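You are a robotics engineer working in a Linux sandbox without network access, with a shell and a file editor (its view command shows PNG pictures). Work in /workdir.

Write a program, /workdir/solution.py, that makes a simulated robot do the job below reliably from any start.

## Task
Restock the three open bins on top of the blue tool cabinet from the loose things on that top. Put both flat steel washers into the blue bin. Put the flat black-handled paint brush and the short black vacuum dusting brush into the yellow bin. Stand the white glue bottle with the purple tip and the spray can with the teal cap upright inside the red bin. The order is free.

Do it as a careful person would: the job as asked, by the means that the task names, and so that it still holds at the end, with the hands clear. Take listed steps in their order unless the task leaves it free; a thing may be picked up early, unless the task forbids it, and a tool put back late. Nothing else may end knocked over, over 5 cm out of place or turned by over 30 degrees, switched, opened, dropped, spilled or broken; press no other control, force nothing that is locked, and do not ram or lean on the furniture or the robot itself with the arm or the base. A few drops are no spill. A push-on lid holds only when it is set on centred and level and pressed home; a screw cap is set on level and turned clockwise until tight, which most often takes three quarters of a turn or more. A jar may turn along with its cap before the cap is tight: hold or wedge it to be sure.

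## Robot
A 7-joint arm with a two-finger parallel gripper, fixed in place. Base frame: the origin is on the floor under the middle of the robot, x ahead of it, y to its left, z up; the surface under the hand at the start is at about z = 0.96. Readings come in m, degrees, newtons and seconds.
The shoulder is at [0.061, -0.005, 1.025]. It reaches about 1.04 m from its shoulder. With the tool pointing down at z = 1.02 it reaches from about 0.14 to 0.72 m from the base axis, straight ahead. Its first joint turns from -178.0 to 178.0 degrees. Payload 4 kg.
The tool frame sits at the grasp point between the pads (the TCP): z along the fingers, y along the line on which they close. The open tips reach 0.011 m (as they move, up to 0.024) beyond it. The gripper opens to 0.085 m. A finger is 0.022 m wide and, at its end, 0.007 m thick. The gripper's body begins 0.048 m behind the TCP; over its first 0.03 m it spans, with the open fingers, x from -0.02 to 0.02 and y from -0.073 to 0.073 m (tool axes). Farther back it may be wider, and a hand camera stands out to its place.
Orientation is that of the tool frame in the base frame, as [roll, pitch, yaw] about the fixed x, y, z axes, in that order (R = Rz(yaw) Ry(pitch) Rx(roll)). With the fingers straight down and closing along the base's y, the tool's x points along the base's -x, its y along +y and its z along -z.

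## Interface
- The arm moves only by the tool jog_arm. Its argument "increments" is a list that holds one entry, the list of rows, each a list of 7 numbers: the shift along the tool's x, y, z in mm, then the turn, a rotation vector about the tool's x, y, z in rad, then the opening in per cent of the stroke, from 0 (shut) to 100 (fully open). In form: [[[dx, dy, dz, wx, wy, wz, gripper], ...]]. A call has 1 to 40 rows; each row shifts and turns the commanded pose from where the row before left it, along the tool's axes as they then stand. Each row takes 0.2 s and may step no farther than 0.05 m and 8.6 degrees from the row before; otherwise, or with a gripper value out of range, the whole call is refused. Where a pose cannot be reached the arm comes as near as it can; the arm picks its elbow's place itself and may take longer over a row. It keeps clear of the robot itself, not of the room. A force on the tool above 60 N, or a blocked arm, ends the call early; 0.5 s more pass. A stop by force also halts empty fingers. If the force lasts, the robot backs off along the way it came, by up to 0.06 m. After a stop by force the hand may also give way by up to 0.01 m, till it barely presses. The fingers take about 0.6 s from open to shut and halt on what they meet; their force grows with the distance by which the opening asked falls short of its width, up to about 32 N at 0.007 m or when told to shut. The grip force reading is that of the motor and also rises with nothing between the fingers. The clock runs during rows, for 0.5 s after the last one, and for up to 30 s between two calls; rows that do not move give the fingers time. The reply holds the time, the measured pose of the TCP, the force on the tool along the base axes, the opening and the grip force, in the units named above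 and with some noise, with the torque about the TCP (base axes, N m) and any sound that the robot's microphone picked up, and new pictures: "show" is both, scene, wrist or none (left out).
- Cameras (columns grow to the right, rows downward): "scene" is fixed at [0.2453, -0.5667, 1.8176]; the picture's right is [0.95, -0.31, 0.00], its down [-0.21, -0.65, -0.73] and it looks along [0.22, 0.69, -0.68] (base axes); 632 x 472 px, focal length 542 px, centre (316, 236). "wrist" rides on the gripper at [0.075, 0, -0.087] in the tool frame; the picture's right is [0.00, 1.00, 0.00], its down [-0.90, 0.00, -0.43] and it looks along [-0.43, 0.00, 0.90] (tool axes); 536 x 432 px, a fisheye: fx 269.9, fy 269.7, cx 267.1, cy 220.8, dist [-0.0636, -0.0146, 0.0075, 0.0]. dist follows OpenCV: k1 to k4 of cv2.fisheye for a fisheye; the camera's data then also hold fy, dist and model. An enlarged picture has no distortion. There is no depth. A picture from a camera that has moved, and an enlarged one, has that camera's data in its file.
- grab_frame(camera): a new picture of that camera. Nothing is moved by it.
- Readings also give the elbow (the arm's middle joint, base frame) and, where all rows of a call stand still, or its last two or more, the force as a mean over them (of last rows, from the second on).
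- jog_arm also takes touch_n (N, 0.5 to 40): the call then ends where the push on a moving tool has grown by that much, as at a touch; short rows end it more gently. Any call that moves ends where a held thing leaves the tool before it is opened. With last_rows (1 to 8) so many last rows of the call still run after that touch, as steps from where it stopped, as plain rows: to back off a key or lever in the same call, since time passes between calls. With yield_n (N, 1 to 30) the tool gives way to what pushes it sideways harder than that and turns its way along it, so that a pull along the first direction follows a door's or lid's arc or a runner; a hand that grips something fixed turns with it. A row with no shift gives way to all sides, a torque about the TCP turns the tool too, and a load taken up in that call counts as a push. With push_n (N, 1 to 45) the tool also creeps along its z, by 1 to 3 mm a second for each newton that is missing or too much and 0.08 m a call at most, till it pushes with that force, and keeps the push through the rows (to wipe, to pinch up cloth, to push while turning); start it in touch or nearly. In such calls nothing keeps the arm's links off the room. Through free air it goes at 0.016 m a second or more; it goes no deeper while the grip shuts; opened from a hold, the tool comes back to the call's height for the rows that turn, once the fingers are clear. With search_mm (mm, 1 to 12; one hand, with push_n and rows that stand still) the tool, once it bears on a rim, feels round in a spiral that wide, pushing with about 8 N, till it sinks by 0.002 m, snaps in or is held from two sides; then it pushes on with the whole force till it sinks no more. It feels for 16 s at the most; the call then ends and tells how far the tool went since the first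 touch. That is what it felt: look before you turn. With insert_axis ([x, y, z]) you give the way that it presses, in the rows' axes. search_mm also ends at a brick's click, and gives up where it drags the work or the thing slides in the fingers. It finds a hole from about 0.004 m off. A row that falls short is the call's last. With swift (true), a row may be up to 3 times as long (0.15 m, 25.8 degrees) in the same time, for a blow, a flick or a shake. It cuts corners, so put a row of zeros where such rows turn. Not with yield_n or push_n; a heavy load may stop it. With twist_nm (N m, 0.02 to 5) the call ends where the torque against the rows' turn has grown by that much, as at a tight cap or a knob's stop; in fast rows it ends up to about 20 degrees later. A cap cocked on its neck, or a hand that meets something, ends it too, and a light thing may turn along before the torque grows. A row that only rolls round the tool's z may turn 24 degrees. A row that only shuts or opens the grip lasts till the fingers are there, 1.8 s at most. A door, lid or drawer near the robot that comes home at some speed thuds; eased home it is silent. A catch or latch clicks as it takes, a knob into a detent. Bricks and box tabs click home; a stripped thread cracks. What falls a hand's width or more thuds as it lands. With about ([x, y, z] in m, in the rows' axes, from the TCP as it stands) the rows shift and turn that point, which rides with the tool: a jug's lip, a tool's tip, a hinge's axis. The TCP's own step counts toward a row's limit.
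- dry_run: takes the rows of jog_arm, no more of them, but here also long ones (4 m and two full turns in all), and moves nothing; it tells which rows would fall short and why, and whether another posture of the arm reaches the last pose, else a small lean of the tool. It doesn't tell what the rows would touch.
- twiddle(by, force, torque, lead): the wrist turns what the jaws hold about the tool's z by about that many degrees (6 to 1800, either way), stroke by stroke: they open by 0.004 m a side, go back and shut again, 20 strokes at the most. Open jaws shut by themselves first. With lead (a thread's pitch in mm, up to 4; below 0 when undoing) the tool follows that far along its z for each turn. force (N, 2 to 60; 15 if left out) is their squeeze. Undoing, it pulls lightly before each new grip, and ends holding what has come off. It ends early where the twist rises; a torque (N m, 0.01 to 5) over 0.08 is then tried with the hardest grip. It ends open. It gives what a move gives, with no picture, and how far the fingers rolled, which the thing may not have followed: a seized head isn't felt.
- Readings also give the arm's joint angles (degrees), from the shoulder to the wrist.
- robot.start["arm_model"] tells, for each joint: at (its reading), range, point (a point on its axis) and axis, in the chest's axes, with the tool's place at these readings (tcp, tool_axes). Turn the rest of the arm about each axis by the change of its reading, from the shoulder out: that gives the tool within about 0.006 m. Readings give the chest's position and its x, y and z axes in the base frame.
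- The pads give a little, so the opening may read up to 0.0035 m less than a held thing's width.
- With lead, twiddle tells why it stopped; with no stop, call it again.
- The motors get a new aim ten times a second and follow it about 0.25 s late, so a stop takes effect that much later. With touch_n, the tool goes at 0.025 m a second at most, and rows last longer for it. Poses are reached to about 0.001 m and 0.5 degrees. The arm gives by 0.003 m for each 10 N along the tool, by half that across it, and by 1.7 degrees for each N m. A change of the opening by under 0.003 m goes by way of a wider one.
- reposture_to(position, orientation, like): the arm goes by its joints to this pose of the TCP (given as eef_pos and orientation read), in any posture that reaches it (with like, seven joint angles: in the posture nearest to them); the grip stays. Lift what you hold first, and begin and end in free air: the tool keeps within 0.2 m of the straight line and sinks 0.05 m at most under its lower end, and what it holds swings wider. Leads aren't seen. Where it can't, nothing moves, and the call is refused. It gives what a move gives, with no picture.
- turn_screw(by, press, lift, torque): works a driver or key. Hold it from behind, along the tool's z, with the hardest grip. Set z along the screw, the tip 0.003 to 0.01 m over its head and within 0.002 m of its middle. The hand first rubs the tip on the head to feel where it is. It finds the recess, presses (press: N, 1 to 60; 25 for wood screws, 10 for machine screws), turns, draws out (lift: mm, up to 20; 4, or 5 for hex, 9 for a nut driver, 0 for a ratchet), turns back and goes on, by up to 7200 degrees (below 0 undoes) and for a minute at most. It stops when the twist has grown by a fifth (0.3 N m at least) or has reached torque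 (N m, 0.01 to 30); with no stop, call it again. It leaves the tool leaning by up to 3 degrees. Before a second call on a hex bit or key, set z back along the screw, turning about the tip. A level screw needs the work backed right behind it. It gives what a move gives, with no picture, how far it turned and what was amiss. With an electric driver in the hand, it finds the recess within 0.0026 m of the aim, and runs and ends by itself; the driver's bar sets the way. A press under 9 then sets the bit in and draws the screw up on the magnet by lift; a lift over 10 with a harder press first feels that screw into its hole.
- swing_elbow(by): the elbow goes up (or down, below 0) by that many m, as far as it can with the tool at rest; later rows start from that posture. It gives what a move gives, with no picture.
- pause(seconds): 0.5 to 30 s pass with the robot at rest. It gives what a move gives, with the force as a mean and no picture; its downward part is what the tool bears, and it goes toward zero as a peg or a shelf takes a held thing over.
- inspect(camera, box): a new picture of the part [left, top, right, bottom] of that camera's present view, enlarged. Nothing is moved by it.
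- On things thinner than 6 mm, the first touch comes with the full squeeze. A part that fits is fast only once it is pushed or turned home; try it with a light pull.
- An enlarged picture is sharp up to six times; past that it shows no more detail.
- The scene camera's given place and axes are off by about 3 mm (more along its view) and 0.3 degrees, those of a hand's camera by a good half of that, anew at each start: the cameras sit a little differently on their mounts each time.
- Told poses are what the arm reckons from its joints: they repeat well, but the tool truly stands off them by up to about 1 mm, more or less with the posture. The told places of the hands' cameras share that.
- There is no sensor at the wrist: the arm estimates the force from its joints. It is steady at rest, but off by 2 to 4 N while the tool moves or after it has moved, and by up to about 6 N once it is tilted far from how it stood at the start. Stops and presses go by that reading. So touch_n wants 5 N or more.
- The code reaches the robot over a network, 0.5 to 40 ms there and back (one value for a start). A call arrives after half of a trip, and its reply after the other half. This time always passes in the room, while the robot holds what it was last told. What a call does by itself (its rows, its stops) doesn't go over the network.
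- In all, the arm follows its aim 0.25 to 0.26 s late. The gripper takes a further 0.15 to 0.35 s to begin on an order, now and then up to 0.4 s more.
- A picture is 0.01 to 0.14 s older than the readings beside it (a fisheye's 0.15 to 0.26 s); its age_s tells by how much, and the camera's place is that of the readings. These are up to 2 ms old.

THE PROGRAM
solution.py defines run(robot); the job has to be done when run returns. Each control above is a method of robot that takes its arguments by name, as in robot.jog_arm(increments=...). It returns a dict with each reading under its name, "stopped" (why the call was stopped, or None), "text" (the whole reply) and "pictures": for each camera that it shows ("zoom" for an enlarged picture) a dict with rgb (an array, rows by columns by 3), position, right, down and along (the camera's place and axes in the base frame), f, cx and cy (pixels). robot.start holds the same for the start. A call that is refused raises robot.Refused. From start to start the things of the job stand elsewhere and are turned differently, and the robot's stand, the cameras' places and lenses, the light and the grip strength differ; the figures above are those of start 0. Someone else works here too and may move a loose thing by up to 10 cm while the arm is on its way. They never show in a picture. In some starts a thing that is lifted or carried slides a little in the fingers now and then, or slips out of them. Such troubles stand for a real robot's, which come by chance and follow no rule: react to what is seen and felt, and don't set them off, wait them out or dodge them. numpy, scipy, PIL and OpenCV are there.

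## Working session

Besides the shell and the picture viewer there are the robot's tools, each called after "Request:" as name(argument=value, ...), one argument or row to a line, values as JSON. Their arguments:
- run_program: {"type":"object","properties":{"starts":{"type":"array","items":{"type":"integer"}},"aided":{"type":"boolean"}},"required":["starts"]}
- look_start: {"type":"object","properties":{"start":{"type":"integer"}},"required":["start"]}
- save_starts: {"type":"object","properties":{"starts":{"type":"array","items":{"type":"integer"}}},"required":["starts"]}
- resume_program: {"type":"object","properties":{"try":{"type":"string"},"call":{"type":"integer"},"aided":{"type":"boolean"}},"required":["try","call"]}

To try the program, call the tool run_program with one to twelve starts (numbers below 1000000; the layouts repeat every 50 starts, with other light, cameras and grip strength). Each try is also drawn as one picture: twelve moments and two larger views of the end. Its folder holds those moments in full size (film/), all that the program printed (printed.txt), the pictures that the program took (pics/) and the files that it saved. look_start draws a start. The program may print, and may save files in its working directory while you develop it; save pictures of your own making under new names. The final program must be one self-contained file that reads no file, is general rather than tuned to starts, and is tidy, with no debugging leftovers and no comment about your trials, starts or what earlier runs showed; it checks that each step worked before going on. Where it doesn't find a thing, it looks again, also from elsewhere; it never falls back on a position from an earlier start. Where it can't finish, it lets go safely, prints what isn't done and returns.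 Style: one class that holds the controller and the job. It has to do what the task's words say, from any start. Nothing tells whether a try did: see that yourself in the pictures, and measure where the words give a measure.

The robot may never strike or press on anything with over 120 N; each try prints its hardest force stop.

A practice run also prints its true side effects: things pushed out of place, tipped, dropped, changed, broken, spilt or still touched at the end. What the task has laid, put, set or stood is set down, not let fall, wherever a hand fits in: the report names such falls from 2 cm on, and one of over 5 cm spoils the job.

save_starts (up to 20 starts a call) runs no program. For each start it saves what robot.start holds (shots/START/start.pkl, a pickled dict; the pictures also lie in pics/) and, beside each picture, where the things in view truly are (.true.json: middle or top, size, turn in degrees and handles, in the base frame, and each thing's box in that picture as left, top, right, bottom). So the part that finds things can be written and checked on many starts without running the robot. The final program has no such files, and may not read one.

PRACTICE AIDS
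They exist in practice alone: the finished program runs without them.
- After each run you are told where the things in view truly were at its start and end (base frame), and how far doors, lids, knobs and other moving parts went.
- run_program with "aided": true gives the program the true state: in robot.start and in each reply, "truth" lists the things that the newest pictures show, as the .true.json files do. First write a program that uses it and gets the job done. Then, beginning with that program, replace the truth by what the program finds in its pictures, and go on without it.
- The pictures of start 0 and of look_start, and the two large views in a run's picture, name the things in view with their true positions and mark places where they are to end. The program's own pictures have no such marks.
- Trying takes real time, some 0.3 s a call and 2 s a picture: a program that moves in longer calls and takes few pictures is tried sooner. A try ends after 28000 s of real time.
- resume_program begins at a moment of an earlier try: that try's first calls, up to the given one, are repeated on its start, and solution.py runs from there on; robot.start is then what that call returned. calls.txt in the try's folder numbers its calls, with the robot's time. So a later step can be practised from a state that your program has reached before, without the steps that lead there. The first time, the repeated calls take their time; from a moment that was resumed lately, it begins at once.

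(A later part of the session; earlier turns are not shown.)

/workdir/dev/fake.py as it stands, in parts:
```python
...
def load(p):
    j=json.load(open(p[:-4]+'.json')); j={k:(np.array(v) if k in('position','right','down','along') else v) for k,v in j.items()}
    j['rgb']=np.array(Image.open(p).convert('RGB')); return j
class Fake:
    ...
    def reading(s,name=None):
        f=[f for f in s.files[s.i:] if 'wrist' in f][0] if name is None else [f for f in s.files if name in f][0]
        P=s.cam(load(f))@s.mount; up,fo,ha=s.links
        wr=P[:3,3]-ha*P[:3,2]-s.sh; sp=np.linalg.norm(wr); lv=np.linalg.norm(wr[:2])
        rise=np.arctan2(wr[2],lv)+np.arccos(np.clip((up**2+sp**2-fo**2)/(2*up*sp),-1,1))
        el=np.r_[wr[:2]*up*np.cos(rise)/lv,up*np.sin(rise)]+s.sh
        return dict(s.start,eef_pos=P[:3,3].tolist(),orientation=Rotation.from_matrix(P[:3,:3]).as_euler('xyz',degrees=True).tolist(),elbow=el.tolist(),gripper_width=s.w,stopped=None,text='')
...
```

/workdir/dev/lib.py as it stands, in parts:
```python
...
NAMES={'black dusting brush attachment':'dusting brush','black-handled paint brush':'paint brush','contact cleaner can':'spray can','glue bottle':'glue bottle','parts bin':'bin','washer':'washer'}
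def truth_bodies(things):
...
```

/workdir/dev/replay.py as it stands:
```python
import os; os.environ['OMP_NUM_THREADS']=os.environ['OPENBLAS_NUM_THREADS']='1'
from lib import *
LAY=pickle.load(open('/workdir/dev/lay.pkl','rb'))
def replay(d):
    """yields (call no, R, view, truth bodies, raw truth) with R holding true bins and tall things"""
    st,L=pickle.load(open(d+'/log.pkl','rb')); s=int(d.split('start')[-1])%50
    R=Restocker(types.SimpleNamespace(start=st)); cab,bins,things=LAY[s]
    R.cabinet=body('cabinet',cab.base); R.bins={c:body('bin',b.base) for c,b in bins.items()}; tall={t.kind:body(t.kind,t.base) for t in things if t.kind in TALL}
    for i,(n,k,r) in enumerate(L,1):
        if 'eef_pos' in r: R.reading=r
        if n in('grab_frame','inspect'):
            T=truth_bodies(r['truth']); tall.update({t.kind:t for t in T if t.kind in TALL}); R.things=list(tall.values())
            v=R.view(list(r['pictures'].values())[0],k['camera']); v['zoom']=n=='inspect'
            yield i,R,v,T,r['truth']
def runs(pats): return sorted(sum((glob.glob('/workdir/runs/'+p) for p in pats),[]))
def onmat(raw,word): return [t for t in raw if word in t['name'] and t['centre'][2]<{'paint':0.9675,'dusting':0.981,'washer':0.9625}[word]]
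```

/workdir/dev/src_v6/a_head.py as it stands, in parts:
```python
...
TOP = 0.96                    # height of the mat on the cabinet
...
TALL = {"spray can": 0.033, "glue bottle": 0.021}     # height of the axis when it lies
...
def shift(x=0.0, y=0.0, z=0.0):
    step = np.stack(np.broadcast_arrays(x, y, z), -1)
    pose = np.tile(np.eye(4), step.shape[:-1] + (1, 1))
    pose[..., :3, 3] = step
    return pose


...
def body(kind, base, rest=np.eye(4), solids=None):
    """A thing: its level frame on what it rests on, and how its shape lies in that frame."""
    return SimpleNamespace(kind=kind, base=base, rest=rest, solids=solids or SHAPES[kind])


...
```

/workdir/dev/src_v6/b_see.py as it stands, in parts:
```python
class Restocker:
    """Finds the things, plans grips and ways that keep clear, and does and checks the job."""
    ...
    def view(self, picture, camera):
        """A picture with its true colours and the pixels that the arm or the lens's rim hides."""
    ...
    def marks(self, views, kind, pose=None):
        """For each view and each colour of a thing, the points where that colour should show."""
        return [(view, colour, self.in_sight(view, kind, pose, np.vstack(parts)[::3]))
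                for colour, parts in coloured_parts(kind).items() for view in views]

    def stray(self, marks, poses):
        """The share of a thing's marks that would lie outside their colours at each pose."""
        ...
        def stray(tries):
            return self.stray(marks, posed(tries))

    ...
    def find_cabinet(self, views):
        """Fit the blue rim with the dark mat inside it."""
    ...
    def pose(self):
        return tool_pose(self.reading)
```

```bash
cd /workdir && cp dev/final_v6.py solution.py; cat dev/final.sh; cat dev/audit.py; cat dev/t2053.py; cat dev/cur.py; grep -n "note(" src/*.py | cut -c1-170
```

```text
#!/bin/bash
cd /workdir
cat src/[a-y]_*.py | python3 -c "
import sys,re
s=sys.stdin.read()
s=s.replace('    def note(self, *words):\n        pass\n\n','')
s=re.sub(r'^ *self\.note\(.*\n','',s,flags=re.M)
open('solution.py','w').write(s)
import ast; ast.parse(s); assert 'note(' not in s
"
import os; os.environ['OMP_NUM_THREADS']=os.environ['OPENBLAS_NUM_THREADS']='1'
from lib import *
import re,collections
E=collections.defaultdict(list); C=collections.Counter()
for f in sorted(glob.glob('/workdir/runs/0*/notes.txt')):
    d=f[:-10]; name=d.split('/')[-1]; no=int(name[:3])
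    if no<int(sys.argv[1]) or no==53 or not os.path.exists(d+'/log.pkl') or not os.path.exists(d+'/pics/000_scene.json'): continue
    st,L=pickle.load(open(d+'/log.pkl','rb')); call=0; aided='truth' in st; C['runs']+=1; C['aided']+=aided
    for l in open(f):
        m=re.match(r'#(\d+)',l)
        if m: call=int(m.group(1))
        m=re.search(r'(ADD|BIN) ([a-z ]+) \[(\S+), ([-\d.]+).*\] (\S+)',l)
        if m and aided:
            k='bin' if m.group(1)=='BIN' else m.group(2)
            if k=='bin' and no<73: continue
            T=[t for t in truth_bodies(sum((r.get('truth') or [] for _,_,r in L[max(0,call-20):call][::-1]),[])) if t.kind==k]
            b=ground(float(m.group(3)),float(m.group(4)),np.radians(float(m.group(5))))
            if not T: print(name,call,'no truth',k); continue
            t=min(T,key=lambda t:aside(t.base,b)); e=aside(t.base,b); a=abs(np.degrees(wrap(heading_of(t.base)-heading_of(b)))) if k in('bin','paint brush','dusting brush') else 0
            inbin=', 0.964' in l
            E[k,inbin].append((e*1000,a))
            if (e>0.012 or a>12) and not(inbin and k=='dusting brush'): print(name,call,k,inbin,round(e*1000),round(a))
        m=re.search(r'contents (\w+) (.*)',l)
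        if m:
            C['contents '+m.group(1)]+=1
            if m.group(1)!='yellow': print(name,call,l.strip())
        m=re.search(r'\] way .*\] (\S+) (\S+)',l)
        if m and float(m.group(1))>1.5: print(name,call,'way trouble',m.group(1))
        m=re.search(r'\] plan ([a-z ]+) \[.*\] (\S+)',l)
        if m: last=(m.group(1),float(m.group(2)))
        m=re.search(r'\] placing .*\] \[(\S+)\]',l)
        if m and (float(m.group(1))>3.5 or last[1]>8): print(name,call,'placing',last,m.group(1))
print(C)
for k,v in E.items(): print(k,len(v),np.percentile(v,[50,95,100],axis=0).T.round(1).tolist())
from fake import *
st,_=pickle.load(open('/workdir/runs/072_start2053/log.pkl','rb'))
for seed in range(int(sys.argv[1]),int(sys.argv[2])):
    F=Fake('/workdir/runs/069_start2053',st); R=Off(F); R.random=np.random.default_rng(seed); print('seed',seed); R.survey()
"""Restock the three bins on the tool cabinet from the loose things on its top.

Lengths are in metres, angles in radians, and poses are 4 x 4 matrices in the base frame.
Most helpers work on whole batches of poses, so that plans and fits can be found by sampling.
"""
from collections import Counter, namedtuple
from contextlib import suppress
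from types import SimpleNamespace

import cv2
import numpy as np
from scipy import fft
from scipy.ndimage import map_coordinates
from scipy.spatial.transform import Rotation

TOP = 0.96                    # height of the mat on the cabinet
BIN_FLOOR = 0.004             # height of a bin's floor above the mat
BIN_ROOM = (0.110, 0.068)     # half length and half width of a bin's floor
MAT = (0.223, 0.334)          # half depth and half width of the mat
STROKE = 0.085
AJAR = 0.003                  # the fingers press on a thing this far apart, so as not to nip it
FAR = 0.09                    # nothing farther off than this matters for clearance
HOVER = 0.06                  # the last look at a thing is taken this far before the grip
LIFT = 0.03                   # the hold is checked at this height
LOW = 0.045                   # a load goes higher than this only where it has to
NEAR = 0.025                  # the last stretch of setting down goes straight down
CARRY = 0.028                 # the step from row to row with a load
WORST = 30                    # a plan that costs more is too tight to be carried out
ATTEMPTS = 6                  # for each thing
CAMERA = np.array([0.075, 0, -0.087])
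DOWN = np.diag([1.0, -1.0, -1.0, 1.0])

# A shape is a list of solids: middle x, y, z, half sizes x, y, z, and a radius added in x and y.
# A bin's x runs from its low front to its back. The cabinet has its rim, the wall and the shelf.
SHAPES = {
    "cabinet": [(-0.227, 0, 0, 0.004, 0.342, 0.012, 0), (0.227, 0, 0, 0.004, 0.342, 0.012, 0),
                (0, -0.338, 0, 0.231, 0.004, 0.012, 0), (0, 0.338, 0, 0.231, 0.004, 0.012, 0),
                (0.44, 0, 0.5, 0.2, 1.0, 0.6, 0), (0, 0.565, 0.5, 0.3, 0.2, 0.6, 0)],
    "bin": [(0, -0.073, 0.0625, 0.1175, 0.002, 0.0625, 0),
            (0, 0.073, 0.0625, 0.1175, 0.002, 0.0625, 0),
            (0.112, 0, 0.0625, 0.006, 0.075, 0.0625, 0),
            (-0.114, 0, 0.035, 0.0035, 0.075, 0.035, 0),
            (-0.114, -0.069, 0.0625, 0.0035, 0.006, 0.0625, 0),
            (-0.114, 0.069, 0.0625, 0.0035, 0.006, 0.0625, 0)],
    "spray can": [(0, 0, 0.088, 0, 0, 0.088, 0.033)],
    "glue bottle": [(0, 0, 0.054, 0, 0, 0.054, 0.033), (0, 0, 0.115, 0, 0, 0.007, 0.024),
                    (0, 0, 0.136, 0, 0, 0.014, 0.0145), (0, 0, 0.162, 0, 0, 0.013, 0.006)],
    "paint brush": [(-0.035, 0, 0.006, 0.045, 0, 0.006, 0.0095),
                    (0.058, 0, 0.006, 0.038, 0.021, 0.006, 0)],
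    "dusting brush": [(0, 0, -0.015, 0, 0, 0.041, 0.0145), (0.0155, 0, 0.039, 0, 0, 0.019, 0.023)],
    "washer": [(0, 0, 0.0013, 0, 0, 0.0013, 0.012)],
}

# For each kind of thing, in the order of work: its bin, how many there are, its width where it is
# gripped and the least that reads as a hold, the openings with which the fingers come, squeeze and
# go, the pitch and roll of the tool that it bears, and how far back from its middle it is gripped.
# The can is taken aslant, to reach its body below the push-on cap. A washer is squeezed lightly,
# or it springs out from between the fingertips.
Handling = namedtuple("Handling", "bin count width least come squeeze go pitch roll span")
JOB = {
    "spray can": Handling("red", 1, 0.066, 0.05, 0.085, [0], 0.08, (0.85, 1.15), 0, 0),
    "glue bottle": Handling("red", 1, 0.0285, 0.019, 0.06, [0], 0.052, (-0.3, 0.9), 0, 0),
    "paint brush": Handling("yellow", 1, 0.016, 0.007, 0.036, [0], 0.025, (-0.5, 0.7), 0, -0.07),
    "dusting brush": Handling("yellow", 1, 0.029, 0.019, 0.052, [0], 0.038, (-0.5, 0.7), 0.4,
                              -0.04),
    "washer": Handling("blue", 2, 0.024, 0.0224, 0.038, [0.0255, 0.0215], 0.03, (0, 0), 0, 0),
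}
TINTS = {"red": (1, -0.5, -0.5), "blue": (-1, 0, 1), "yellow": (0.5, 0.5, -1)}
BINS = tuple(TINTS)
TALL = {"spray can": 0.033, "glue bottle": 0.021}     # height of the axis when it lies
MIDDLE = 0.088                                        # half the height of either

# For the flat things: the height of the outline and of the top, and the least score of a sighting
# on the mat and in a bin.
Flat = namedtuple("Flat", "outline top on_mat in_bin")
FLAT = {"washer": Flat(0.002, 0.0025, 0.7, 0.7), "paint brush": Flat(0.008, 0.011, 0.47, 0.63),
        "dusting brush": Flat(0.018, 0.033, 0.62, 0.67)}

# The choices in setting down, lowest and highest: x and y in the bin, the tool's yaw, its added
# lean in x and y, the gap left below, and the shift in x and y and the outward lean above the bin.
PLACING = np.array([(-0.09, -0.05, -2.6, -0.6, -0.6, 0, -0.12, -0.08, 0),
                    (0.09, 0.05, 2.6, 0.6, 0.6, 0.016, 0.04, 0.08, 0.5)])

# The choices in standing a fallen thing up: the tool's spin round it and its pitch, how far the
# fingers stay short of a full grip, and the turn and shift of the foot.
RAISING = np.array([(-1.5, -1.4, 0, -3, -0.12, -0.12), (1.5, 1.4, 0.007, 3, 0.12, 0.12)])

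# The choices of a way: the shift of the end of its low run and the share of the way that this
# covers, then the shift and the outward lean of a waypoint over that end and of one over the goal.
DETOURS = np.array([(-0.28, -0.15, 0, 0, *(-0.15, -0.15, 0, -0.3) * 2),
                    (0.1, 0.15, 0.02, 1, *(0.1, 0.15, 0.25, 0.6) * 2)])

# Colours as ranges of OpenCV's hue, saturation and value.
COLOURS = {
    "red": [((0, 105, 28), (9, 255, 255)), ((162, 105, 28), (180, 255, 255))],
    "yellow": [((17, 115, 70), (34, 255, 255))],
    "blue": [((101, 80, 35), (122, 255, 255))],
    "teal": [((76, 80, 45), (98, 255, 255))],
    "purple": [((125, 65, 55), (152, 255, 255))],
    "white": [((0, 0, 105), (180, 70, 255))],
    "label": [((0, 0, 85), (180, 80, 255)), ((76, 60, 45), (98, 255, 255))],
}


def shift(x=0.0, y=0.0, z=0.0):
    step = np.stack(np.broadcast_arrays(x, y, z), -1)
    pose = np.tile(np.eye(4), step.shape[:-1] + (1, 1))
    pose[..., :3, 3] = step
    return pose


def turn(x=0.0, y=0.0, z=0.0):
    vector = np.stack(np.broadcast_arrays(x, y, z), -1)
    pose = np.tile(np.eye(4), vector.shape[:-1] + (1, 1))
    matrix = Rotation.from_rotvec(vector.reshape(-1, 3)).as_matrix()
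    pose[..., :3, :3] = matrix.reshape(vector.shape[:-1] + (3, 3))
    return pose


def lean(x, y):
    """The turn that swings what points down toward the level direction (x, y), by its length."""
    return turn(y, -x)


def ground(x, y, heading, height=0.0):
    return shift(x, y, TOP + height) @ turn(z=heading)


def heading_of(pose):
    return np.arctan2(pose[..., 1, 0], pose[..., 0, 0])


def wrap(angle):
    return (angle + np.pi) % (2 * np.pi) - np.pi


def aligned(base, other):
    """A bin's frame, turned end for end if that makes it point more as another frame does."""
    return base if base[:3, 0] @ other[:3, 0] > 0 else base @ turn(z=np.pi)


def tool_pose(reading):
    pose = shift(*reading["eef_pos"])
    pose[:3, :3] = Rotation.from_euler("xyz", reading["orientation"], degrees=True).as_matrix()
    return pose


def to_pose(vector):
    x, y, z, lean_x, lean_y, yaw = np.moveaxis(vector, -1, 0)
    return shift(x, y, z) @ lean(lean_x, lean_y) @ turn(z=yaw) @ DOWN


def to_vector(pose):
    """A tool pose as its place, its lean in x and y, and its yaw, which is least facing outward."""
    (x, y, z), finger = np.moveaxis(pose[..., :3, 3], -1, 0), np.moveaxis(pose[..., :3, 2], -1, 0)
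    leaning = finger[:2] / np.sinc(np.arccos(np.clip(-finger[2], -1, 1)) / np.pi)
    azimuth = np.arctan2(y, x)
    yaw = azimuth + wrap(heading_of(lean(*-leaning) @ pose) - azimuth)
    return np.stack([x, y, z, *leaning, yaw], -1)


def between(start, end, count):
    """Poses on the straight ways from each start to its end."""
    start, end = to_vector(start), to_vector(end)
    end[..., 5] = start[..., 5] + wrap(end[..., 5] - start[..., 5])
    return to_pose(np.linspace(start, end, count, axis=-2))


def stations(ways, count):
    """Evenly spaced poses on ways that are given by their waypoints, and the ways' lengths."""
    legs = np.diff(ways, axis=1)
    lengths = np.linalg.norm(legs * (1, 1, 1, 0.2, 0.2, 0.15), axis=-1)[:, None] + 1e-9
    total = lengths.sum(-1, keepdims=True)
    gone = np.linspace(0, 1, count + 1)[1:, None] * total
    shares = np.clip((gone - lengths.cumsum(-1)) / lengths + 1, 0, 1)
    return to_pose(ways[:, :1] + shares @ legs), total.ravel()


def with_approaches(ways):
    """Ways of the tool, with the poses by which it comes to their start and leaves their end."""
    ends = ways[:, [0, -1]]
    return np.concatenate([ways, ends @ shift(z=-HOVER / 2), ends @ shift(z=-HOVER)], 1)


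def apart(first, second):
    """How far two poses are apart, a turn counted at an arm of 0.12 m."""
    difference = (first - second)[..., :3, :] * (0.085, 0.085, 0.085, 1)
    return np.linalg.norm(difference, axis=(-2, -1))


def apply(pose, points):
    return points @ np.swapaxes(pose[..., :3, :3], -1, -2) + pose[..., None, :3, 3]


def over(value, limit, scale):
    """A penalty that is nil up to the limit and one at a scale beyond it."""
    return (np.maximum(value - limit, 0) / scale) ** 2


def ring(radius, z, count=16):
    angle = np.arange(count) * 2 * np.pi / count
    return np.column_stack([radius * np.cos(angle), radius * np.sin(angle), np.full(count, z)])


def along(corners, step):
    """Evenly spaced points on a line through the corners."""
    corners = np.array(corners, float)
    way = np.r_[0, np.cumsum(np.linalg.norm(np.diff(corners, axis=0), axis=1))]
    at = np.linspace(0, way[-1], max(2, round(way[-1] / step) + 1))
    return np.column_stack([np.interp(at, way, column) for column in corners.T])


def skin(solids):
    """Points spread over the sides of a shape."""
    points = []
    for x, y, z, half_x, half_y, half_z, radius in solids:
        circle = apply(turn(z=np.pi / 16), ring(1, 0))
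        edge = np.sign(circle) * (half_x, half_y, 0) + radius * circle
        edge = along([*edge, edge[0]], 0.012)[:-1] + (x, y, z)
        spiral = np.tile(edge, (int(np.ceil(half_z / 0.03 - 0.25)), 1))
        spiral[:, 2] += np.linspace(-half_z, half_z, len(spiral))
        points += [edge - (0, 0, half_z), spiral, edge + (0, 0, half_z)]
    return np.vstack(points)


def body(kind, base, rest=np.eye(4), solids=None):
    """A thing: its level frame on what it rests on, and how its shape lies in that frame."""
    return SimpleNamespace(kind=kind, base=base, rest=rest, solids=solids or SHAPES[kind])


def tilted(kind, tilt):
    """The rest of a thing that is tipped over the edge of its foot, toward its frame's x."""
    return shift(-MIDDLE * np.sin(tilt), 0, TALL.get(kind, 0) * np.sin(tilt)) @ turn(y=tilt)


def tilt_of(thing):
    return np.arctan2(thing.rest[0, 2], thing.rest[2, 2])


def is_fallen(thing):
    """Whether a tall thing lies, or leans on something."""
    return thing.kind in TALL and tilt_of(thing) > 0


def aside(first, second):
    """The level distance between two frames."""
    return np.linalg.norm((first - second)[..., :2, 3], axis=-1)


def distance(points, bodies):
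    """Signed distance from each point to the nearest of the bodies, up to FAR."""
    flat = np.ascontiguousarray(points.reshape(-1, 3).T, np.float32)
    nearest = np.full(flat.shape[1], FAR, np.float32)
    for thing in bodies:
        solids = np.array(thing.solids, np.float32)
        inverse = np.linalg.inv(thing.base @ thing.rest).astype(np.float32)
        local = inverse[:3, :3] @ flat + inverse[:3, 3:]
        extent = solids[:, 3:6] + solids[:, 6:] + 0.07
        low, high = (solids[:, :3] - extent).min(0), (solids[:, :3] + extent).max(0)
        near = np.flatnonzero(((local > low[:, None]) & (local < high[:, None])).all(0))
        local, best = local[:, near], nearest[near]
        for solid in solids:
            x, y, z = np.abs(local - solid[:3, None]) - solid[3:6, None]
            best = np.minimum(best, corner_distance(corner_distance(x, y) - solid[6], z))
        nearest[near] = best
    return nearest.reshape(points.shape[:-1])
< truncated lines 316-1284 >
...oal), CARRY if self.held else 0.04)

    def unwind(self, azimuth):
        """Bring the arm back into one plane before its elbow's drift winds a joint to its stop."""
        if abs(self.reading["joint angles"][2]) > 35:
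            with suppress(self.robot.Refused):
                self.reading = self.robot.reposture_to(
                    position=self.reading["eef_pos"], orientation=self.reading["orientation"],
                    like=[-float(np.degrees(azimuth)), 15, 0, 60, 0, 80, 0])

    def touch_down(self, goal):
        """Sink to a pose, or a little below it, until the tool or its load bears on something."""
        for _ in range(4):
            before = self.pose[2, 3]
            self.slide(shift(z=-0.005) @ goal, pace=0.0015, touch_n=6)
            if self.pose[2, 3] < goal[2, 3] + 0.001 or before - self.pose[2, 3] < 0.0015:
                return
            self.slide(shift(z=0.001) @ self.aim)

    def set_fingers(self, opening):
        if opening != self.opening:
            self.opening = opening
            self.jog([self.aim] * 3)

    # ---------------------------------------------------------------- the job

    def approach(self, thing):
        """Bring the open fingers round a thing that is seen to be still there; give the plan."""
        doubted = False
        for attempt in range(8):
            self.look_from(thing.base[:3, 3])
            seen = self.look_again(thing, from_afar=True)
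            if not seen:
                raise RuntimeError(f"the {thing.kind} is not where it was")
            trusted = doubted and apart(seen.base, thing.base) < 0.008
            off_centre = aside(seen.base, thing.base) > 0.03
            thing.base, thing.rest, doubted = seen.base, seen.rest, False
            if off_centre:
                continue
            may_drag = attempt < 5 and not self.is_in_place(thing)
            if is_fallen(thing):
                may_drag &= np.isclose(tilt_of(thing), np.pi / 2)
                if (self.stand_up(thing, WORST / 2) or (may_drag and self.drag(thing))
                        or self.stand_up(thing, WORST)):
                    continue
                raise RuntimeError(f"the hand has no room to stand the {thing.kind} up")
            grip, choice, cost = self.plan_grip(thing, JOB[thing.kind].pitch)
            tight = cost > 8 or self.pick_cost(thing, grip[None])[0] > 1.5
            if tight and may_drag and thing.kind in FLAT and self.drag(thing):
                continue
            if cost > WORST and thing.kind == "washer":     # the pads' corners hold it less surely
                grip, choice, cost = self.plan_grip(thing, (0, 0.65))
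            if cost > WORST:
                if self.is_in_place(thing):
                    self.stowed.append(thing)
                raise RuntimeError(f"the hand has no room for the {thing.kind}")
            goal = thing.base @ grip
            self.set_fingers(JOB[thing.kind].come)
            self.travel(goal @ shift(z=-HOVER))
            if ((trusted or self.is_unchanged(thing))
                    and self.slide(shift(z=0.005) @ goal, pace=0.005, touch_n=8)
                    and (trusted or self.is_unchanged(thing))):
                return grip, choice
            self.note("DOUBT", thing.kind)
            self.slide(goal @ shift(z=-HOVER))
            doubted = True
        raise RuntimeError(f"the fingers do not get round the {thing.kind}")

    def stand_up(self, thing, limit):
        """Tip a fallen thing up unless that costs over the limit; tell whether it was tried."""
        choice, cost = self.minimise(lambda tries: self.raisings(thing, thing.base, tries)[2],
                                     *RAISING, 1200, 20)
        self.note("raise", thing.kind, choice, cost)
        if cost > limit:
            return False
        (frames,), (grip,), _ = self.raisings(thing, thing.base, choice[None])
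        poses, opening = frames @ grip, JOB[thing.kind].come
        self.set_fingers(opening)
        self.travel(poses[0] @ shift(z=-HOVER))
        if self.slide(poses[0], pace=0.005, touch_n=8):
            self.set_fingers(0)
            if self.holds(thing.kind) and self.slide(*shift(z=0.004) @ poses[1:], pace=0.01):
                self.touch_down(poses[-1])
                thing.base, thing.rest = frames[-1], np.eye(4)
            self.set_fingers(opening)
        self.slide(self.aim @ shift(z=-HOVER))
        return True

    def drag(self, thing):
        """Draw a lying thing into the open under the fingertips; tell whether it was tried."""
        touch, move, cost = self.plan_drag(thing)
        if cost > WORST or np.linalg.norm(move[:2, 3]) < 0.006:
            return False
        self.set_fingers(AJAR)
        self.travel(touch @ shift(z=-HOVER))
        if self.slide(shift(z=0.005) @ touch, pace=0.005, touch_n=8):
            self.touch_down(touch)
            self.slide(shift(z=-0.001) @ self.aim, shift(z=-0.001) @ move @ self.aim, pace=0.004)
            thing.base = move @ thing.base
        self.slide(self.aim @ shift(z=-HOVER))
        return True

    def pick(self, thing, grip):
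        job, goal = JOB[thing.kind], thing.base @ grip
        if thing.kind in ("washer", "paint brush"):
            self.touch_down(shift(z=-0.001) @ goal)
            self.slide(shift(z=-0.0008) @ self.aim)
        else:
            self.slide(goal, pace=0.005, touch_n=8)
        for opening in job.squeeze:
            self.set_fingers(opening)
        if not self.holds(thing.kind) or self.reading["gripper_width"] > job.width + 0.007:
            self.set_fingers(job.come)
            self.slide(goal @ shift(z=-HOVER))
            raise RuntimeError(f"the grip on the {thing.kind} failed")
        self.things = [other for other in self.things if other is not thing]
        self.held = body(thing.kind, np.linalg.inv(grip), thing.rest)
        self.held.retreat = shift(z=LIFT) @ goal    # from here it can be set down again

    def sag(self):
        """How far a held can has slid down in the fingers: its cap then looks smaller."""
        if self.held.kind != "spray can":
            return 0
        view, sags = self.glance(), np.arange(0, 0.06, 0.001)
        cap = apply(self.pose @ self.held.base @ shift(z=-sags), ring(0.033, 0.171))
        seen = (colour_mask(view, "teal").sum(0) > 5).sum()
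        self.note("sag", seen, sags[np.abs(np.ptp(project(view, cap)[0], axis=1) - seen).argmin()])
        return sags[np.abs(np.ptp(project(view, cap)[0], axis=1) - seen).argmin()]

    def carry(self, goal):
        """Lift the load and take it to a pose, unless a look on the way shows something moved."""
        start = self.here()
        start[2] = max(start[2], self.held.retreat[2, 3])
        way = self.plan_way(start, goal)
        for waypoint, pace in ((start, 0.006), (way[0], CARRY)):
            self.drive([waypoint], pace)
            if self.sag() > 0.01:
                self.held.retreat = self.aim
                raise RuntimeError(f"the {self.held.kind} slid in the fingers")
        if self.look_round([self.glance(), self.glance("scene")]):
            return False
        self.drive(way[1:], CARRY)
        return True

    def place(self, thing, grip, choice):
        def placings(tries):
            return self.placings(thing, np.tile(grip, (len(tries), 1, 1)), tries, checks=13)

        job = JOB[thing.kind]
        for _ in range(4):
            choice, _ = self.minimise(lambda tries: placings(tries)[2], *PLACING, 300, 12, 100,
                                      [choice])
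            (gate,), (spot,), _ = placings(choice[None])
            near = shift(z=NEAR) @ spot
            descent = between(gate, near, 13)
            roomy = (self.clearance(descent)[0] > 0.009) & (descent[:, 2, 3] > spot[2, 3] + 0.04)
            self.note("placing", choice, _, np.cumprod(roomy[1:]).sum())
            if not self.carry(descent[np.cumprod(roomy[1:]).sum()]):
                continue
            if self.slide(near, pace=0.005, touch_n=8):
                self.touch_down(shift(z=-choice[5]) @ spot)
            elif self.pose[2, 3] - self.sag() > spot[2, 3] + 0.01:
                self.slide(gate)
                continue
            self.stowed.append(body(thing.kind, self.pose @ self.held.base))
            self.held = None
            self.set_fingers(job.go)
            self.slide(max(near, self.aim, key=lambda pose: pose[2, 3]), gate, pace=0.012)
            return
        raise RuntimeError(f"the {thing.kind} does not go into the {job.bin} bin")

    def stow(self, thing):
        colour = JOB[thing.kind].bin
        grip, choice = self.approach(thing)
        self.pick(thing, grip)
        self.place(thing, grip, choice)
        known = len(self.things)
        self.look_into(colour)
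        arrived = [other for other in self.things[known:] if other.kind == thing.kind]
        if not arrived:
            raise RuntimeError(f"the {thing.kind} is not to be seen in the {colour} bin")
        self.stowed.append(arrived[0])

    def put_back(self):
        """Set what is in the hand down on the mat again, or failing that on what is below it.

        The can is set down firmly: that presses its cap home again if it has come off.
        """
        kind = self.held.kind
        with suppress(RuntimeError):
            self.travel(self.held.retreat)
        if self.held:
            self.held = None
            self.slide(shift(z=TOP - self.aim[2, 3]) @ self.aim, pace=0.002,
                       touch_n=25 if kind == "spray can" else 7)
            self.set_fingers(JOB[kind].come)
            self.slide(self.aim @ shift(z=-HOVER))

    def straighten(self, colour):
        """Draw a bin that was knocked aside back to its place, by the top of a side wall."""
        def ways(tries):
            at, side, pitch = tries.T
            grips = (shift(at, np.copysign(0.073, side), 0.109) @ turn(y=-pitch) @ DOWN
                     @ shift(z=-tip_reach(0)))
            return between(aligned(box.base, home) @ grips, home @ grips, 5)

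        def cost(tries):
            way = with_approaches(ways(tries))
            return (self.crowding(self.room(way, opening, others).min(1), 0.012)
                    + self.strain(way).max(1) + tries ** 2 @ (50, 0, 1))

        box, home, opening = self.bins[colour], self.homes[colour], 0.025
        others = [thing for thing in self.obstacles()[0] if thing is not box]
        best, lowest = self.minimise(cost, (-0.07, -1, 0), (0.07, 1, 0.6))
        if lowest > WORST:
            raise RuntimeError(f"the hand has no room to draw the {colour} bin back")
        way = ways(best[None])[0]
        self.note("straighten", colour, best, lowest)
        self.set_fingers(opening)
        self.travel(way[0] @ shift(z=-HOVER))
        if self.slide(way[0], pace=0.005, touch_n=8):
            self.set_fingers(0)
            self.slide(way[-1], pace=0.004, touch_n=15)
            self.set_fingers(opening)
            self.move_bin(colour, self.aim @ np.linalg.inv(way[0]) @ box.base)
        self.slide(self.aim @ shift(z=-HOVER))

    def work(self, failures):
        """See where everything is and stow it, first what has given the least trouble."""
        self.survey()
        while todo := [thing for thing in self.things if not self.is_done(thing)
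                       and failures[thing.kind] < ATTEMPTS * JOB[thing.kind].count]:
            todo.sort(key=lambda thing: list(JOB).index(thing.kind))
            thing = min(todo, key=lambda thing: failures[thing.kind] // 3)
            failures[thing.kind] += 1
            self.stow(thing)
        for colour in self.knocked_aside():
            if failures[colour] < ATTEMPTS / 2:
                failures[colour] += 1
                self.straighten(colour)
                raise RuntimeError(f"the {colour} bin had to be drawn back to its place")
        for kind in filter(self.missing, JOB):
            if failures[kind] < ATTEMPTS * JOB[kind].count:
                failures[kind] += JOB[kind].count
                raise RuntimeError(f"a {kind} is not to be seen")

    def run(self):
        failures = Counter()
        for _ in range(4 * ATTEMPTS):
            try:
                self.work(failures)
                break
            except (RuntimeError, self.robot.Refused) as trouble:
                print(f"Looking again: {trouble}.")
                self.note("TROUBLE", trouble)
            with suppress(RuntimeError, self.robot.Refused):
                if self.held:
                    self.put_back()
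        with suppress(RuntimeError, self.robot.Refused):
            if self.cabinet:
                self.look_from((self.cabinet.base @ shift(-0.15))[:3, 3], 0.42)
        for kind, job in JOB.items():
            done = sum(thing.kind == kind and self.is_done(thing) for thing in self.things)
            if done < job.count:
                print(f"Not done: {job.count - done} {kind} for the {job.bin} bin.")
        for colour in self.knocked_aside():
            print(f"Not done: the {colour} bin is not back in its place.")


def run(robot):
    Restocker(robot).run()
src/b_see.py:167:        self.note("bin", colour, [round(float(f.misfit), 2) for f in fits])
src/b_see.py:176:        self.note("tall", kind, best.misfit)
src/b_see.py:180:                self.note("tilted", kind, tilt_of(other), other.misfit)
src/b_see.py:239:        self.note("flat", kind, colour, [round(float(f.score), 2) for f in self.distinct(found)[:3]])
src/b_see.py:260:                self.note("contents", colour, x, y, length, width)
src/b_see.py:309:    def note(self, *words):
src/c_look.py:58:                self.note("ADD", thing.kind, thing.base[:3, 3], np.degrees(heading_of(thing.base)))
src/c_look.py:68:        self.note("BIN", colour, base[:2, 3], np.degrees(heading_of(base)))
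src/c_look.py:118:            self.note("end", colour, heading_of(fit.base), np.sum((drawn != colour_mask(view, colour)) & ~view["hidden"]))
src/c_look.py:130:        self.note("refit", colour, seen.misfit)
src/c_look.py:156:            self.note("round", thing.kind, before, after, seen.misfit, aside(seen.base, thing.base))
src/c_look.py:158:                self.note("MOVED", thing.kind)
src/d_plan.py:123:        self.note("plan", thing.kind, best.round(3).tolist(), round(cost, 2))
src/d_plan.py:190:        self.note("drag", thing.kind, best, cost)
src/d_plan.py:256:        self.note("way", best.round(3).tolist(), trouble(best).round(2), cost(best[None])[0].round(2))
src/f_job.py:40:            self.note("DOUBT", thing.kind)
src/f_job.py:54:        self.note("raise", thing.kind, by_middle, choice, cost)
src/f_job.py:108:        self.note("sag", seen, sags[np.abs(np.ptp(project(view, cap)[0], axis=1) - seen).argmin()])
src/f_job.py:141:            self.note("placing", choice, _, np.cumprod(roomy[1:]).sum())
src/f_job.py:202:        self.note("straighten", colour, best, lowest)
src/f_job.py:239:                self.note("TROUBLE", trouble)
```

```bash
cd /workdir && cat dev/lib.py | head -60; echo -----; cat dev/fake.py; echo -----; cat dev/tround2.py; nproc; sed -n 100,185p src/c_look.py
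```

```text
import sys,glob,json,pickle,time,types,numpy as np,cv2
src=''.join(open(f).read() for f in sorted(glob.glob('/workdir/src/[a-y]_*.py')))
open('/workdir/dev/core.py','w').write(src)
sys.path.insert(0,'/workdir/dev')
from core import *
NAMES={'black dusting brush attachment':'dusting brush','black-handled paint brush':'paint brush','contact cleaner can':'spray can','glue bottle':'glue bottle','parts bin':'bin','washer':'washer'}
def truth_bodies(things):
    out=[]
    for t in things:
        k=NAMES.get(t['name'])
        if not k: continue
        c=t.get('centre',t.get('top')); yaw=np.radians(t['yaw'])
        if k=='dusting brush': b=body(k,ground(c[0],c[1],yaw+np.radians(87))@shift(0,0.0145),lying(0.018,-1.9))
        else: b=body(k,ground(c[0],c[1],yaw+np.pi/2))
        if not any(o.kind==k and np.linalg.norm(o.base[:2,3]-b.base[:2,3])<0.005 for o in out): out.append(b)
    return out
def start(s):
    d=pickle.load(open(f'/workdir/shots/{s}/start.pkl','rb'))
    T=sum((json.load(open(f'/workdir/shots/{s}/pics/000_{c}.true.json'))['things'] for c in('scene','wrist')),[])
    return d,truth_bodies(T)
def err(b,T):
    if b is None: return 'NONE'
    c=[t for t in T if t.kind==b.kind]
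    if not c: return '?'
    t=min(c,key=lambda t:np.linalg.norm(t.base[:2,3]-b.base[:2,3])); d=1000*(b.base[:2,3]-t.base[:2,3])
    return f"({d[0]:.0f},{d[1]:.0f}"+(f",{np.degrees(wrap(heading_of(b.base)-heading_of(t.base))):.0f}" if b.kind in('bin','paint brush','dusting brush') else '')+')'
-----
import os; os.environ['OMP_NUM_THREADS']=os.environ['OPENBLAS_NUM_THREADS']='1'
from lib import *
from PIL import Image
MODEL={'point': [[0.06, 0.0, -0.1284], [0.0608, -0.0053, 0.0], [0.085, -0.0081, 0.2091], [0.1051, 0.001, 0.4184], [0.2665, 0.0937, 0.5125], [0.35, 0.1381, 0.5603], [0.3498, 0.1381, 0.3928]], 'tcp': [0.3497, 0.1381, 0.2508]}
def load(p):
    j=json.load(open(p[:-4]+'.json')); j={k:(np.array(v) if k in('position','right','down','along') else v) for k,v in j.items()}
    j['rgb']=np.array(Image.open(p).convert('RGB')); return j
class Fake:
    """replays the pictures of a run in order; the pose follows the next wrist picture"""
    Refused=ValueError
    def __init__(s,d,start):
        s.files=sorted(glob.glob(d+'/pics/*.png'))[2:]; s.i=0
        s.start=start; w=start['pictures']['wrist']
        s.mount=np.linalg.inv(s.cam(w))@tool_pose(start); s.w=0.085
        j=np.array(start['arm_model']['point']); s.sh=np.array(start['chest position'])+np.r_[j[0,:2],j[1,2]]
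        s.links=np.linalg.norm(np.diff([*j[[1,3,5]],start['arm_model']['tcp']],axis=0),axis=1)
    def cam(s,w):
        C=np.eye(4); C[:3,:3]=np.column_stack([w['right'],w['down'],w['along']]); C[:3,3]=w['position']; return C
    def reading(s,name=None):
        f=[f for f in s.files[s.i:] if 'wrist' in f][0] if name is None else [f for f in s.files if name in f][0]
        P=s.cam(load(f))@s.mount; up,fo,ha=s.links
        wr=P[:3,3]-ha*P[:3,2]-s.sh; sp=np.linalg.norm(wr); lv=np.linalg.norm(wr[:2])
        rise=np.arctan2(wr[2],lv)+np.arccos(np.clip((up**2+sp**2-fo**2)/(2*up*sp),-1,1))
        el=np.r_[wr[:2]*up*np.cos(rise)/lv,up*np.sin(rise)]+s.sh
        return dict(s.start,eef_pos=P[:3,3].tolist(),orientation=Rotation.from_matrix(P[:3,:3]).as_euler('xyz',degrees=True).tolist(),elbow=el.tolist(),gripper_width=s.w,stopped=None,text='')
    def pic(s,name): return load([f for f in s.files if name in f][0])
    def grab_frame(s,camera):
        f=s.files[s.i]; assert camera in f,(f,camera); s.i+=1; return {'pictures':{camera:load(f)}}
    def inspect(s,camera,box): return s.grab_frame('zoom')
class Off(Restocker):
    def note(s,*w): print('   ',*[round(float(x),3) if isinstance(x,(float,np.floating)) else x.round(3).tolist() if isinstance(x,np.ndarray) else x for x in w]) if w[0] in s.show else None
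    show=('bin','refit','BIN','ends','contents','plan','placing')
    def travel(s,goal): s.reading=s.robot.reading(); s.aim=s.pose
    def set_fingers(s,o): pass
    def unwind(s,a): pass
-----
import pickle,numpy as np
rows=pickle.load(open('/tmp/round.pkl','rb'))
for grp in (('red','blue','yellow'),('spray can',),('glue bottle',)):
    A=np.array([r[3:] for r in rows if r[2] in grp]); r,b,a,m,e,dist=A.T; s=r==0
    print(grp,'n',s.sum(),'before at truth pct',np.percentile(b[s],[50,90,99,100]).round(2),'moved',np.percentile(b[~s],[1,10,50]).round(2),'gain at truth',np.percentile((b-a)[s],[90,99,100]).round(2))
    for g,mm in ((0.06,0.5),(0.1,0.5),(0.1,0.35),(0.15,0.4),(0.2,0.4)):
        f=(b-a>g)&(m<mm); print('  ',g,mm,'false',(f&s).sum(),'bad false',(f&s&(e>0.008)).sum(),'detect',round(f[~s].mean(),2),'near',round(f[~s&(dist<0.22)].mean(),2),'wrong fit',(f&~s&(e>0.01)).sum())
2
            for kind in filter(self.missing, JOB):
                if kind in TALL:
                    self.add_things(self.find_tall(wide, kind, self.cabinet.base, MAT))
                else:
                    found = [thing for view in close for thing in self.find_flat(view, kind)]
                    self.add_things(self.distinct(found))
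            for colour in BINS if row == 0 else ():
                self.look_into(colour)
            if not any(map(self.missing, JOB)):
                break
        self.guard = {"touch_n": 15} if any(map(self.missing, TALL)) else {}

    def locate_bin(self, views, colour):
        """Note just where a bin is, and which way round, by its silhouette in the first view."""
        def mismatch(fit):
            drawn = np.zeros(view["hidden"].shape, np.uint8)
            for part in coloured_parts(colour)[colour]:
                draw_hull(drawn, view, apply(fit.base, part))
            self.note("end", colour, heading_of(fit.base), np.sum((drawn != colour_mask(view, colour)) & ~view["hidden"]))
            return np.sum((drawn != colour_mask(view, colour)) & ~view["hidden"])

        def either_way(near):
            fits = [self.fit([view], colour, near @ turn(z=angle), (span, span, 0.1), first=150)
                    for angle in (0, np.pi) for span in (0.015, 0.04)]
            return min(fits, key=mismatch)

        view = views[0]
        seen = either_way(self.bins[colour].base)
        if seen.misfit > 0.33:
            seen = min(seen, either_way(self.find_bin(views, colour).base), key=mismatch)
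        self.note("refit", colour, seen.misfit)
        if seen.misfit > 0.6:
            raise RuntimeError(f"the {colour} bin is not to be seen")
        self.move_bin(colour, seen.base)
        self.homes.setdefault(colour, aligned(seen.base, self.cabinet.base))

    def look_into(self, colour):
        """Look into a bin from above: note its place, what it held before, and what has come in."""
        middle = self.bins[colour].base[:3, 3]
        self.look_from(middle + self.random.uniform((-0.05, -0.01, 0), (-0.01, 0.01, 0)))
        wide, close = [self.glance(), self.glance("scene")], self.close_up(middle, 0.15)
        self.locate_bin(wide, colour)
        self.look_round(wide)
        for kind in filter(self.missing, JOB):
            self.add_things(self.find_flat(close, kind, colour) if kind in FLAT
                            else self.find_tall(wide, kind, self.bins[colour].base, (0.13, 0.13)))
        if not any(self.bin_of(thing) == colour for thing in self.things):
            self.contents[colour] = self.find_contents(close, colour)

    def look_round(self, views):
        """Follow the tall things that are seen to have been moved; tell whether any was."""
        moved, span = False, (0.12, 0.12, 0.4)
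        for thing in [thing for thing in self.things if thing.kind in TALL]:
            seen = self.fit(views, thing.kind, thing.base, span, tilt_of(thing), first=300)
            before, after = (self.stray(self.marks(views, thing.kind, pose), pose)
                             for pose in (thing.base @ thing.rest, seen.base @ seen.rest))
            self.note("round", thing.kind, before, after, seen.misfit, aside(seen.base, thing.base))
            if seen.misfit < 0.4 and after < before - 0.15:
                self.note("MOVED", thing.kind)
                thing.base, moved = seen.base, True
        return moved

    def look_again(self, thing, from_afar=False):
        """A fresh sighting of a thing near its last place, or None."""
        views = [self.glance(), self.glance("scene")]
        self.look_round(views)
        if thing.kind in TALL:
            found = self.find_tall(views, thing.kind, thing.base, (0.13, 0.13))
        else:
            view = self.close_up(thing.base[:3, 3], 0.14) if from_afar else views[0]
            found = self.find_flat(view, thing.kind, self.bin_of(thing), (thing.base, 0.16))
        return min(found[:JOB[thing.kind].count], default=None,
                   key=lambda other: aside(other.base, thing.base))

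    def is_unchanged(self, thing):
        """Whether a thing and the tall ones round it are seen to be still where they were."""
        before = np.array([other.base for other in self.things])
        seen = self.look_again(thing)
        return (seen and apart(seen.base, thing.base) < 0.012
                and np.allclose(before, [other.base for other in self.things]))
```

```bash
cd /workdir && cat dev/tround.py; ls -la /tmp/round.pkl; python3 dev/tround2.py 2>&1 | head -7; for d in $(ls -d runs/*/log.pkl | cut -d/ -f2); do [ -f runs/$d/pics/000_scene.json ] && echo -n "$d:$(du -m runs/$d/log.pkl | cut -f1) "; done | cut -c1-1500; echo; cat runs/0[4-7]*/notes.txt | grep DOUBT | sed 's/.*DOUBT//' | sort | uniq -c; ls runs/0[4-7]*/notes.txt | wc -l
```

```text
# false alarms and detection of look_round, from logs
from replay import *
rng=np.random.default_rng(0); rows=[]
for d in runs(sys.argv[1:]):
    last=None
    for i,R,v,T,raw in replay(d):
        if v['zoom']: continue
        if v['on_hand']: last=(i,v); continue
        if R.reading['finger_force']>3 or not last or last[0]!=i-1: continue
        views=[last[1],v]
        for name,t in R.landmarks().items():
            for moved in (0,1):
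                a=rng.uniform(0,6.3); r=moved*rng.uniform(0.025,0.1); old=shift(r*np.cos(a),r*np.sin(a))@t.base
                before=R.stray(R.marks(views,name,old),old)
                base,mis=R.fit(views,name,old,(0.12,0.12,0.4),t.rest,300)
                after=R.stray(R.marks(views,name,base),base)
                rows.append((d[-2:],i,name,r,before,after,mis,np.linalg.norm((base-t.base)[:2,3]),np.linalg.norm((last[1]['position']-t.base[:3,3])[:2])))
pickle.dump(rows,open('/tmp/round.pkl','wb'))
-rw-r--r-- 1 agent agent 113859 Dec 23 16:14 /tmp/round.pkl
('red', 'blue', 'yellow') n 294 before at truth pct [0.09 0.26 0.44 0.54] moved [0.11 0.18 0.36] gain at truth [0.09 0.2  0.23]
   0.06 0.5 false 42 bad false 38 detect 0.83 near 0.88 wrong fit 63
   0.1 0.5 false 16 bad false 16 detect 0.77 near 0.85 wrong fit 57
   0.1 0.35 false 11 bad false 11 detect 0.62 near 0.76 wrong fit 24
   0.15 0.4 false 6 bad false 6 detect 0.59 near 0.69 wrong fit 33
   0.2 0.4 false 3 bad false 3 detect 0.48 near 0.58 wrong fit 26
('spray can',) n 98 before at truth pct [0.1 0.6 0.6 0.6] moved [0.22 0.34 0.6 ] gain at truth [0.06 0.2  0.22]
004_start0:9 005_start3:8 006_start42:8 007_start19:7 007_start21:7 007_start41:7 008_start0:49 009_start0:23 010_start0:20 011_start0:20 012_start1:65 012_start2:50 012_start3:72 012_start5:52 012_start6:90 012_start7:52 017_start0:5 017_start5:5 018_start7:4 019_start50:76 019_start69:104 019_start71:118 020_start100:138 020_start101:67 020_start102:72 020_start103:192 020_start104:96 020_start105:67 020_start106:272 020_start107:67 022_start106:72 022_start108:210 022_start109:112 022_start110:70 022_start111:72 022_start112:291 022_start113:70 022_start114:110 024_start108:135 024_start109:68 024_start112:68 024_start121:248 025_start115:75 025_start116:70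 025_start117:70 025_start118:257 025_start119:72 025_start121:72 026_start120:23 026_start122:140 026_start123:23 026_start124:47 027_start120:56 027_start122:58 027_start124:66 027_start125:66 028_start124:61 028_start125:48 029_start126:96 029_start127:93 029_start128:108 029_start129:107 030_start127:52 030_start128:90 030_start129:50 030_start130:87 031_start170:68 031_start172:72 031_start173:90 031_start174:70 031_start177:73 031_start191:72 031_start195:70 031_start197:80 032_start175:114 032_start176:69 032_start178:68 032_start179:72 032_start180:68 032_start181:91 032_start182:75 032_start183:246 032_start184:68 032_start185:111 032_start186:70 033_start187:91 033_start188:72 033_start189:138 033_start190:70 033_start192:122 033_start193:93 033_start194:70 033_start196:80 033_start198:114 033_start199:75 034_s

      5  dusting brush
     18  glue bottle
     23  paint brush
      1  spray can
     11  washer
62
```

```bash
cd /workdir/dev && cat > mkpairs.py <<'E'
# pairs of hand and scene views with the truth, from aided logs
import os; os.environ['OMP_NUM_THREADS']=os.environ['OPENBLAS_NUM_THREADS']='1'
from lib import *
def pairs(d):
    st,L=pickle.load(open(d+'/log.pkl','rb'))
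    if 'truth' not in st or len(L)<100 or st['clock']>1: return
    R=Restocker(types.SimpleNamespace(start=st)); known={}
    for i,(n,k,r) in enumerate(L):
        if 'eef_pos' in r and n!='grab_frame' and n!='inspect': R.reading=r
        if not(n=='grab_frame' and k['camera']=='wrist' and i+2<len(L) and L[i+1][1].get('camera')=='scene'): continue
        views=[R.view(r['pictures']['wrist'],'wrist'),R.view(L[i+1][2]['pictures']['scene'],'scene')]
        if not R.cabinet: R.cabinet=R.find_cabinet(views); continue
        raw=(r.get('truth') or [])+(L[i+1][2].get('truth') or [])
        T=truth_bodies(raw); B=sorted([t for t in T if t.kind=='bin'],key=lambda t:t.base[1,3])
        if len(B)==3: known=dict(zip(('red','blue','yellow'),[b.base for b in B]))
        if not known: continue
        R.bins={c:body('bin',b.copy()) for c,b in known.items()}
        for t in raw:
            if NAMES.get(t['name']) in TALL and 'centre' in t:
                for b in T:
                    if b.kind==NAMES[t['name']]: b.base[2,3]=TOP+max(t['centre'][2]-1.045,0)
        R.things=[t for t in T if t.kind!='bin']
        mode='far' if L[i+2][0]=='inspect' or R.pose[2,3]>1.2 else 'carry' if R.reading['finger_force']>1.5 else 'hover'
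        yield i+1,mode,R,views
def logs(first,part=0,parts=1):
    return [f[:-8] for f in sorted(glob.glob('/workdir/runs/0*/log.pkl')) if int(f.split('/')[-2][:3]) in first][part::parts]
E
cat > tbinmove.py <<'E'
from mkpairs import *
rng=np.random.default_rng(0); rows=[]; p=int(sys.argv[1])
for d in logs((47,49,52,73),p,2):
    for i,mode,R,views in pairs(d):
        for c,b in R.bins.items():
            for moved in (0,1):
                a=rng.uniform(0,6.3); r=moved*rng.uniform(0.03,0.1); old=shift(r*np.cos(a),r*np.sin(a))@b.base
                t=time.time(); s=[R.stray(R.marks(v,c,old),old) for v in (views,views[:1],views[1:])]
                rows.append((d[14:],i,mode,c,r,*s,time.time()-t))
pickle.dump(rows,open(f'/tmp/bm{p}.pkl','wb'))
E
time (python3 tbinmove.py 0 & python3 tbinmove.py 1; wait); python3 - <<'E'
import pickle,numpy as np
rows=sum((pickle.load(open(f'/tmp/bm{p}.pkl','rb')) for p in (0,1)),[])
print(len({r[0] for r in rows}),np.mean([r[-1] for r in rows]))
for m in('far','hover','carry'):
  for j,n in((5,'both'),(6,'hand'),(7,'scene')):
    a=[r[j] for r in rows if r[2]==m and r[4]==0]; b=[r[j] for r in rows if r[2]==m and r[4]>0]
    print(m,n,len(a),np.percentile(a,[50,90,99,100]).round(2),np.percentile(b,[1,10,25,50]).round(2))
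E
```

```text
28 0.013401931229653014
far both 1734 [0.05 0.11 0.22 0.37] [0.03 0.09 0.17 0.29]
far hand 1734 [0.04 0.12 0.22 0.6 ] [0.02 0.07 0.15 0.28]
far scene 1734 [0.05 0.14 0.51 0.6 ] [0.02 0.07 0.14 0.3 ]
hover both 1122 [0.08 0.19 0.51 0.6 ] [0.04 0.11 0.19 0.33]
hover hand 1122 [0.21 0.6  0.6  0.8 ] [0.03 0.12 0.3  0.6 ]
hover scene 1122 [0.05 0.16 0.5  0.6 ] [0.02 0.08 0.15 0.27]
carry both 300 [0.08 0.22 0.5  0.54] [0.04 0.1  0.2  0.34]
carry hand 300 [0.18 0.6  0.6  0.78] [0.03 0.13 0.28 0.56]
carry scene 300 [0.06 0.19 0.51 0.55] [0.02 0.07 0.16 0.3 ]
real	1m1.971s
user	1m53.280s
sys	0m5.532s
```

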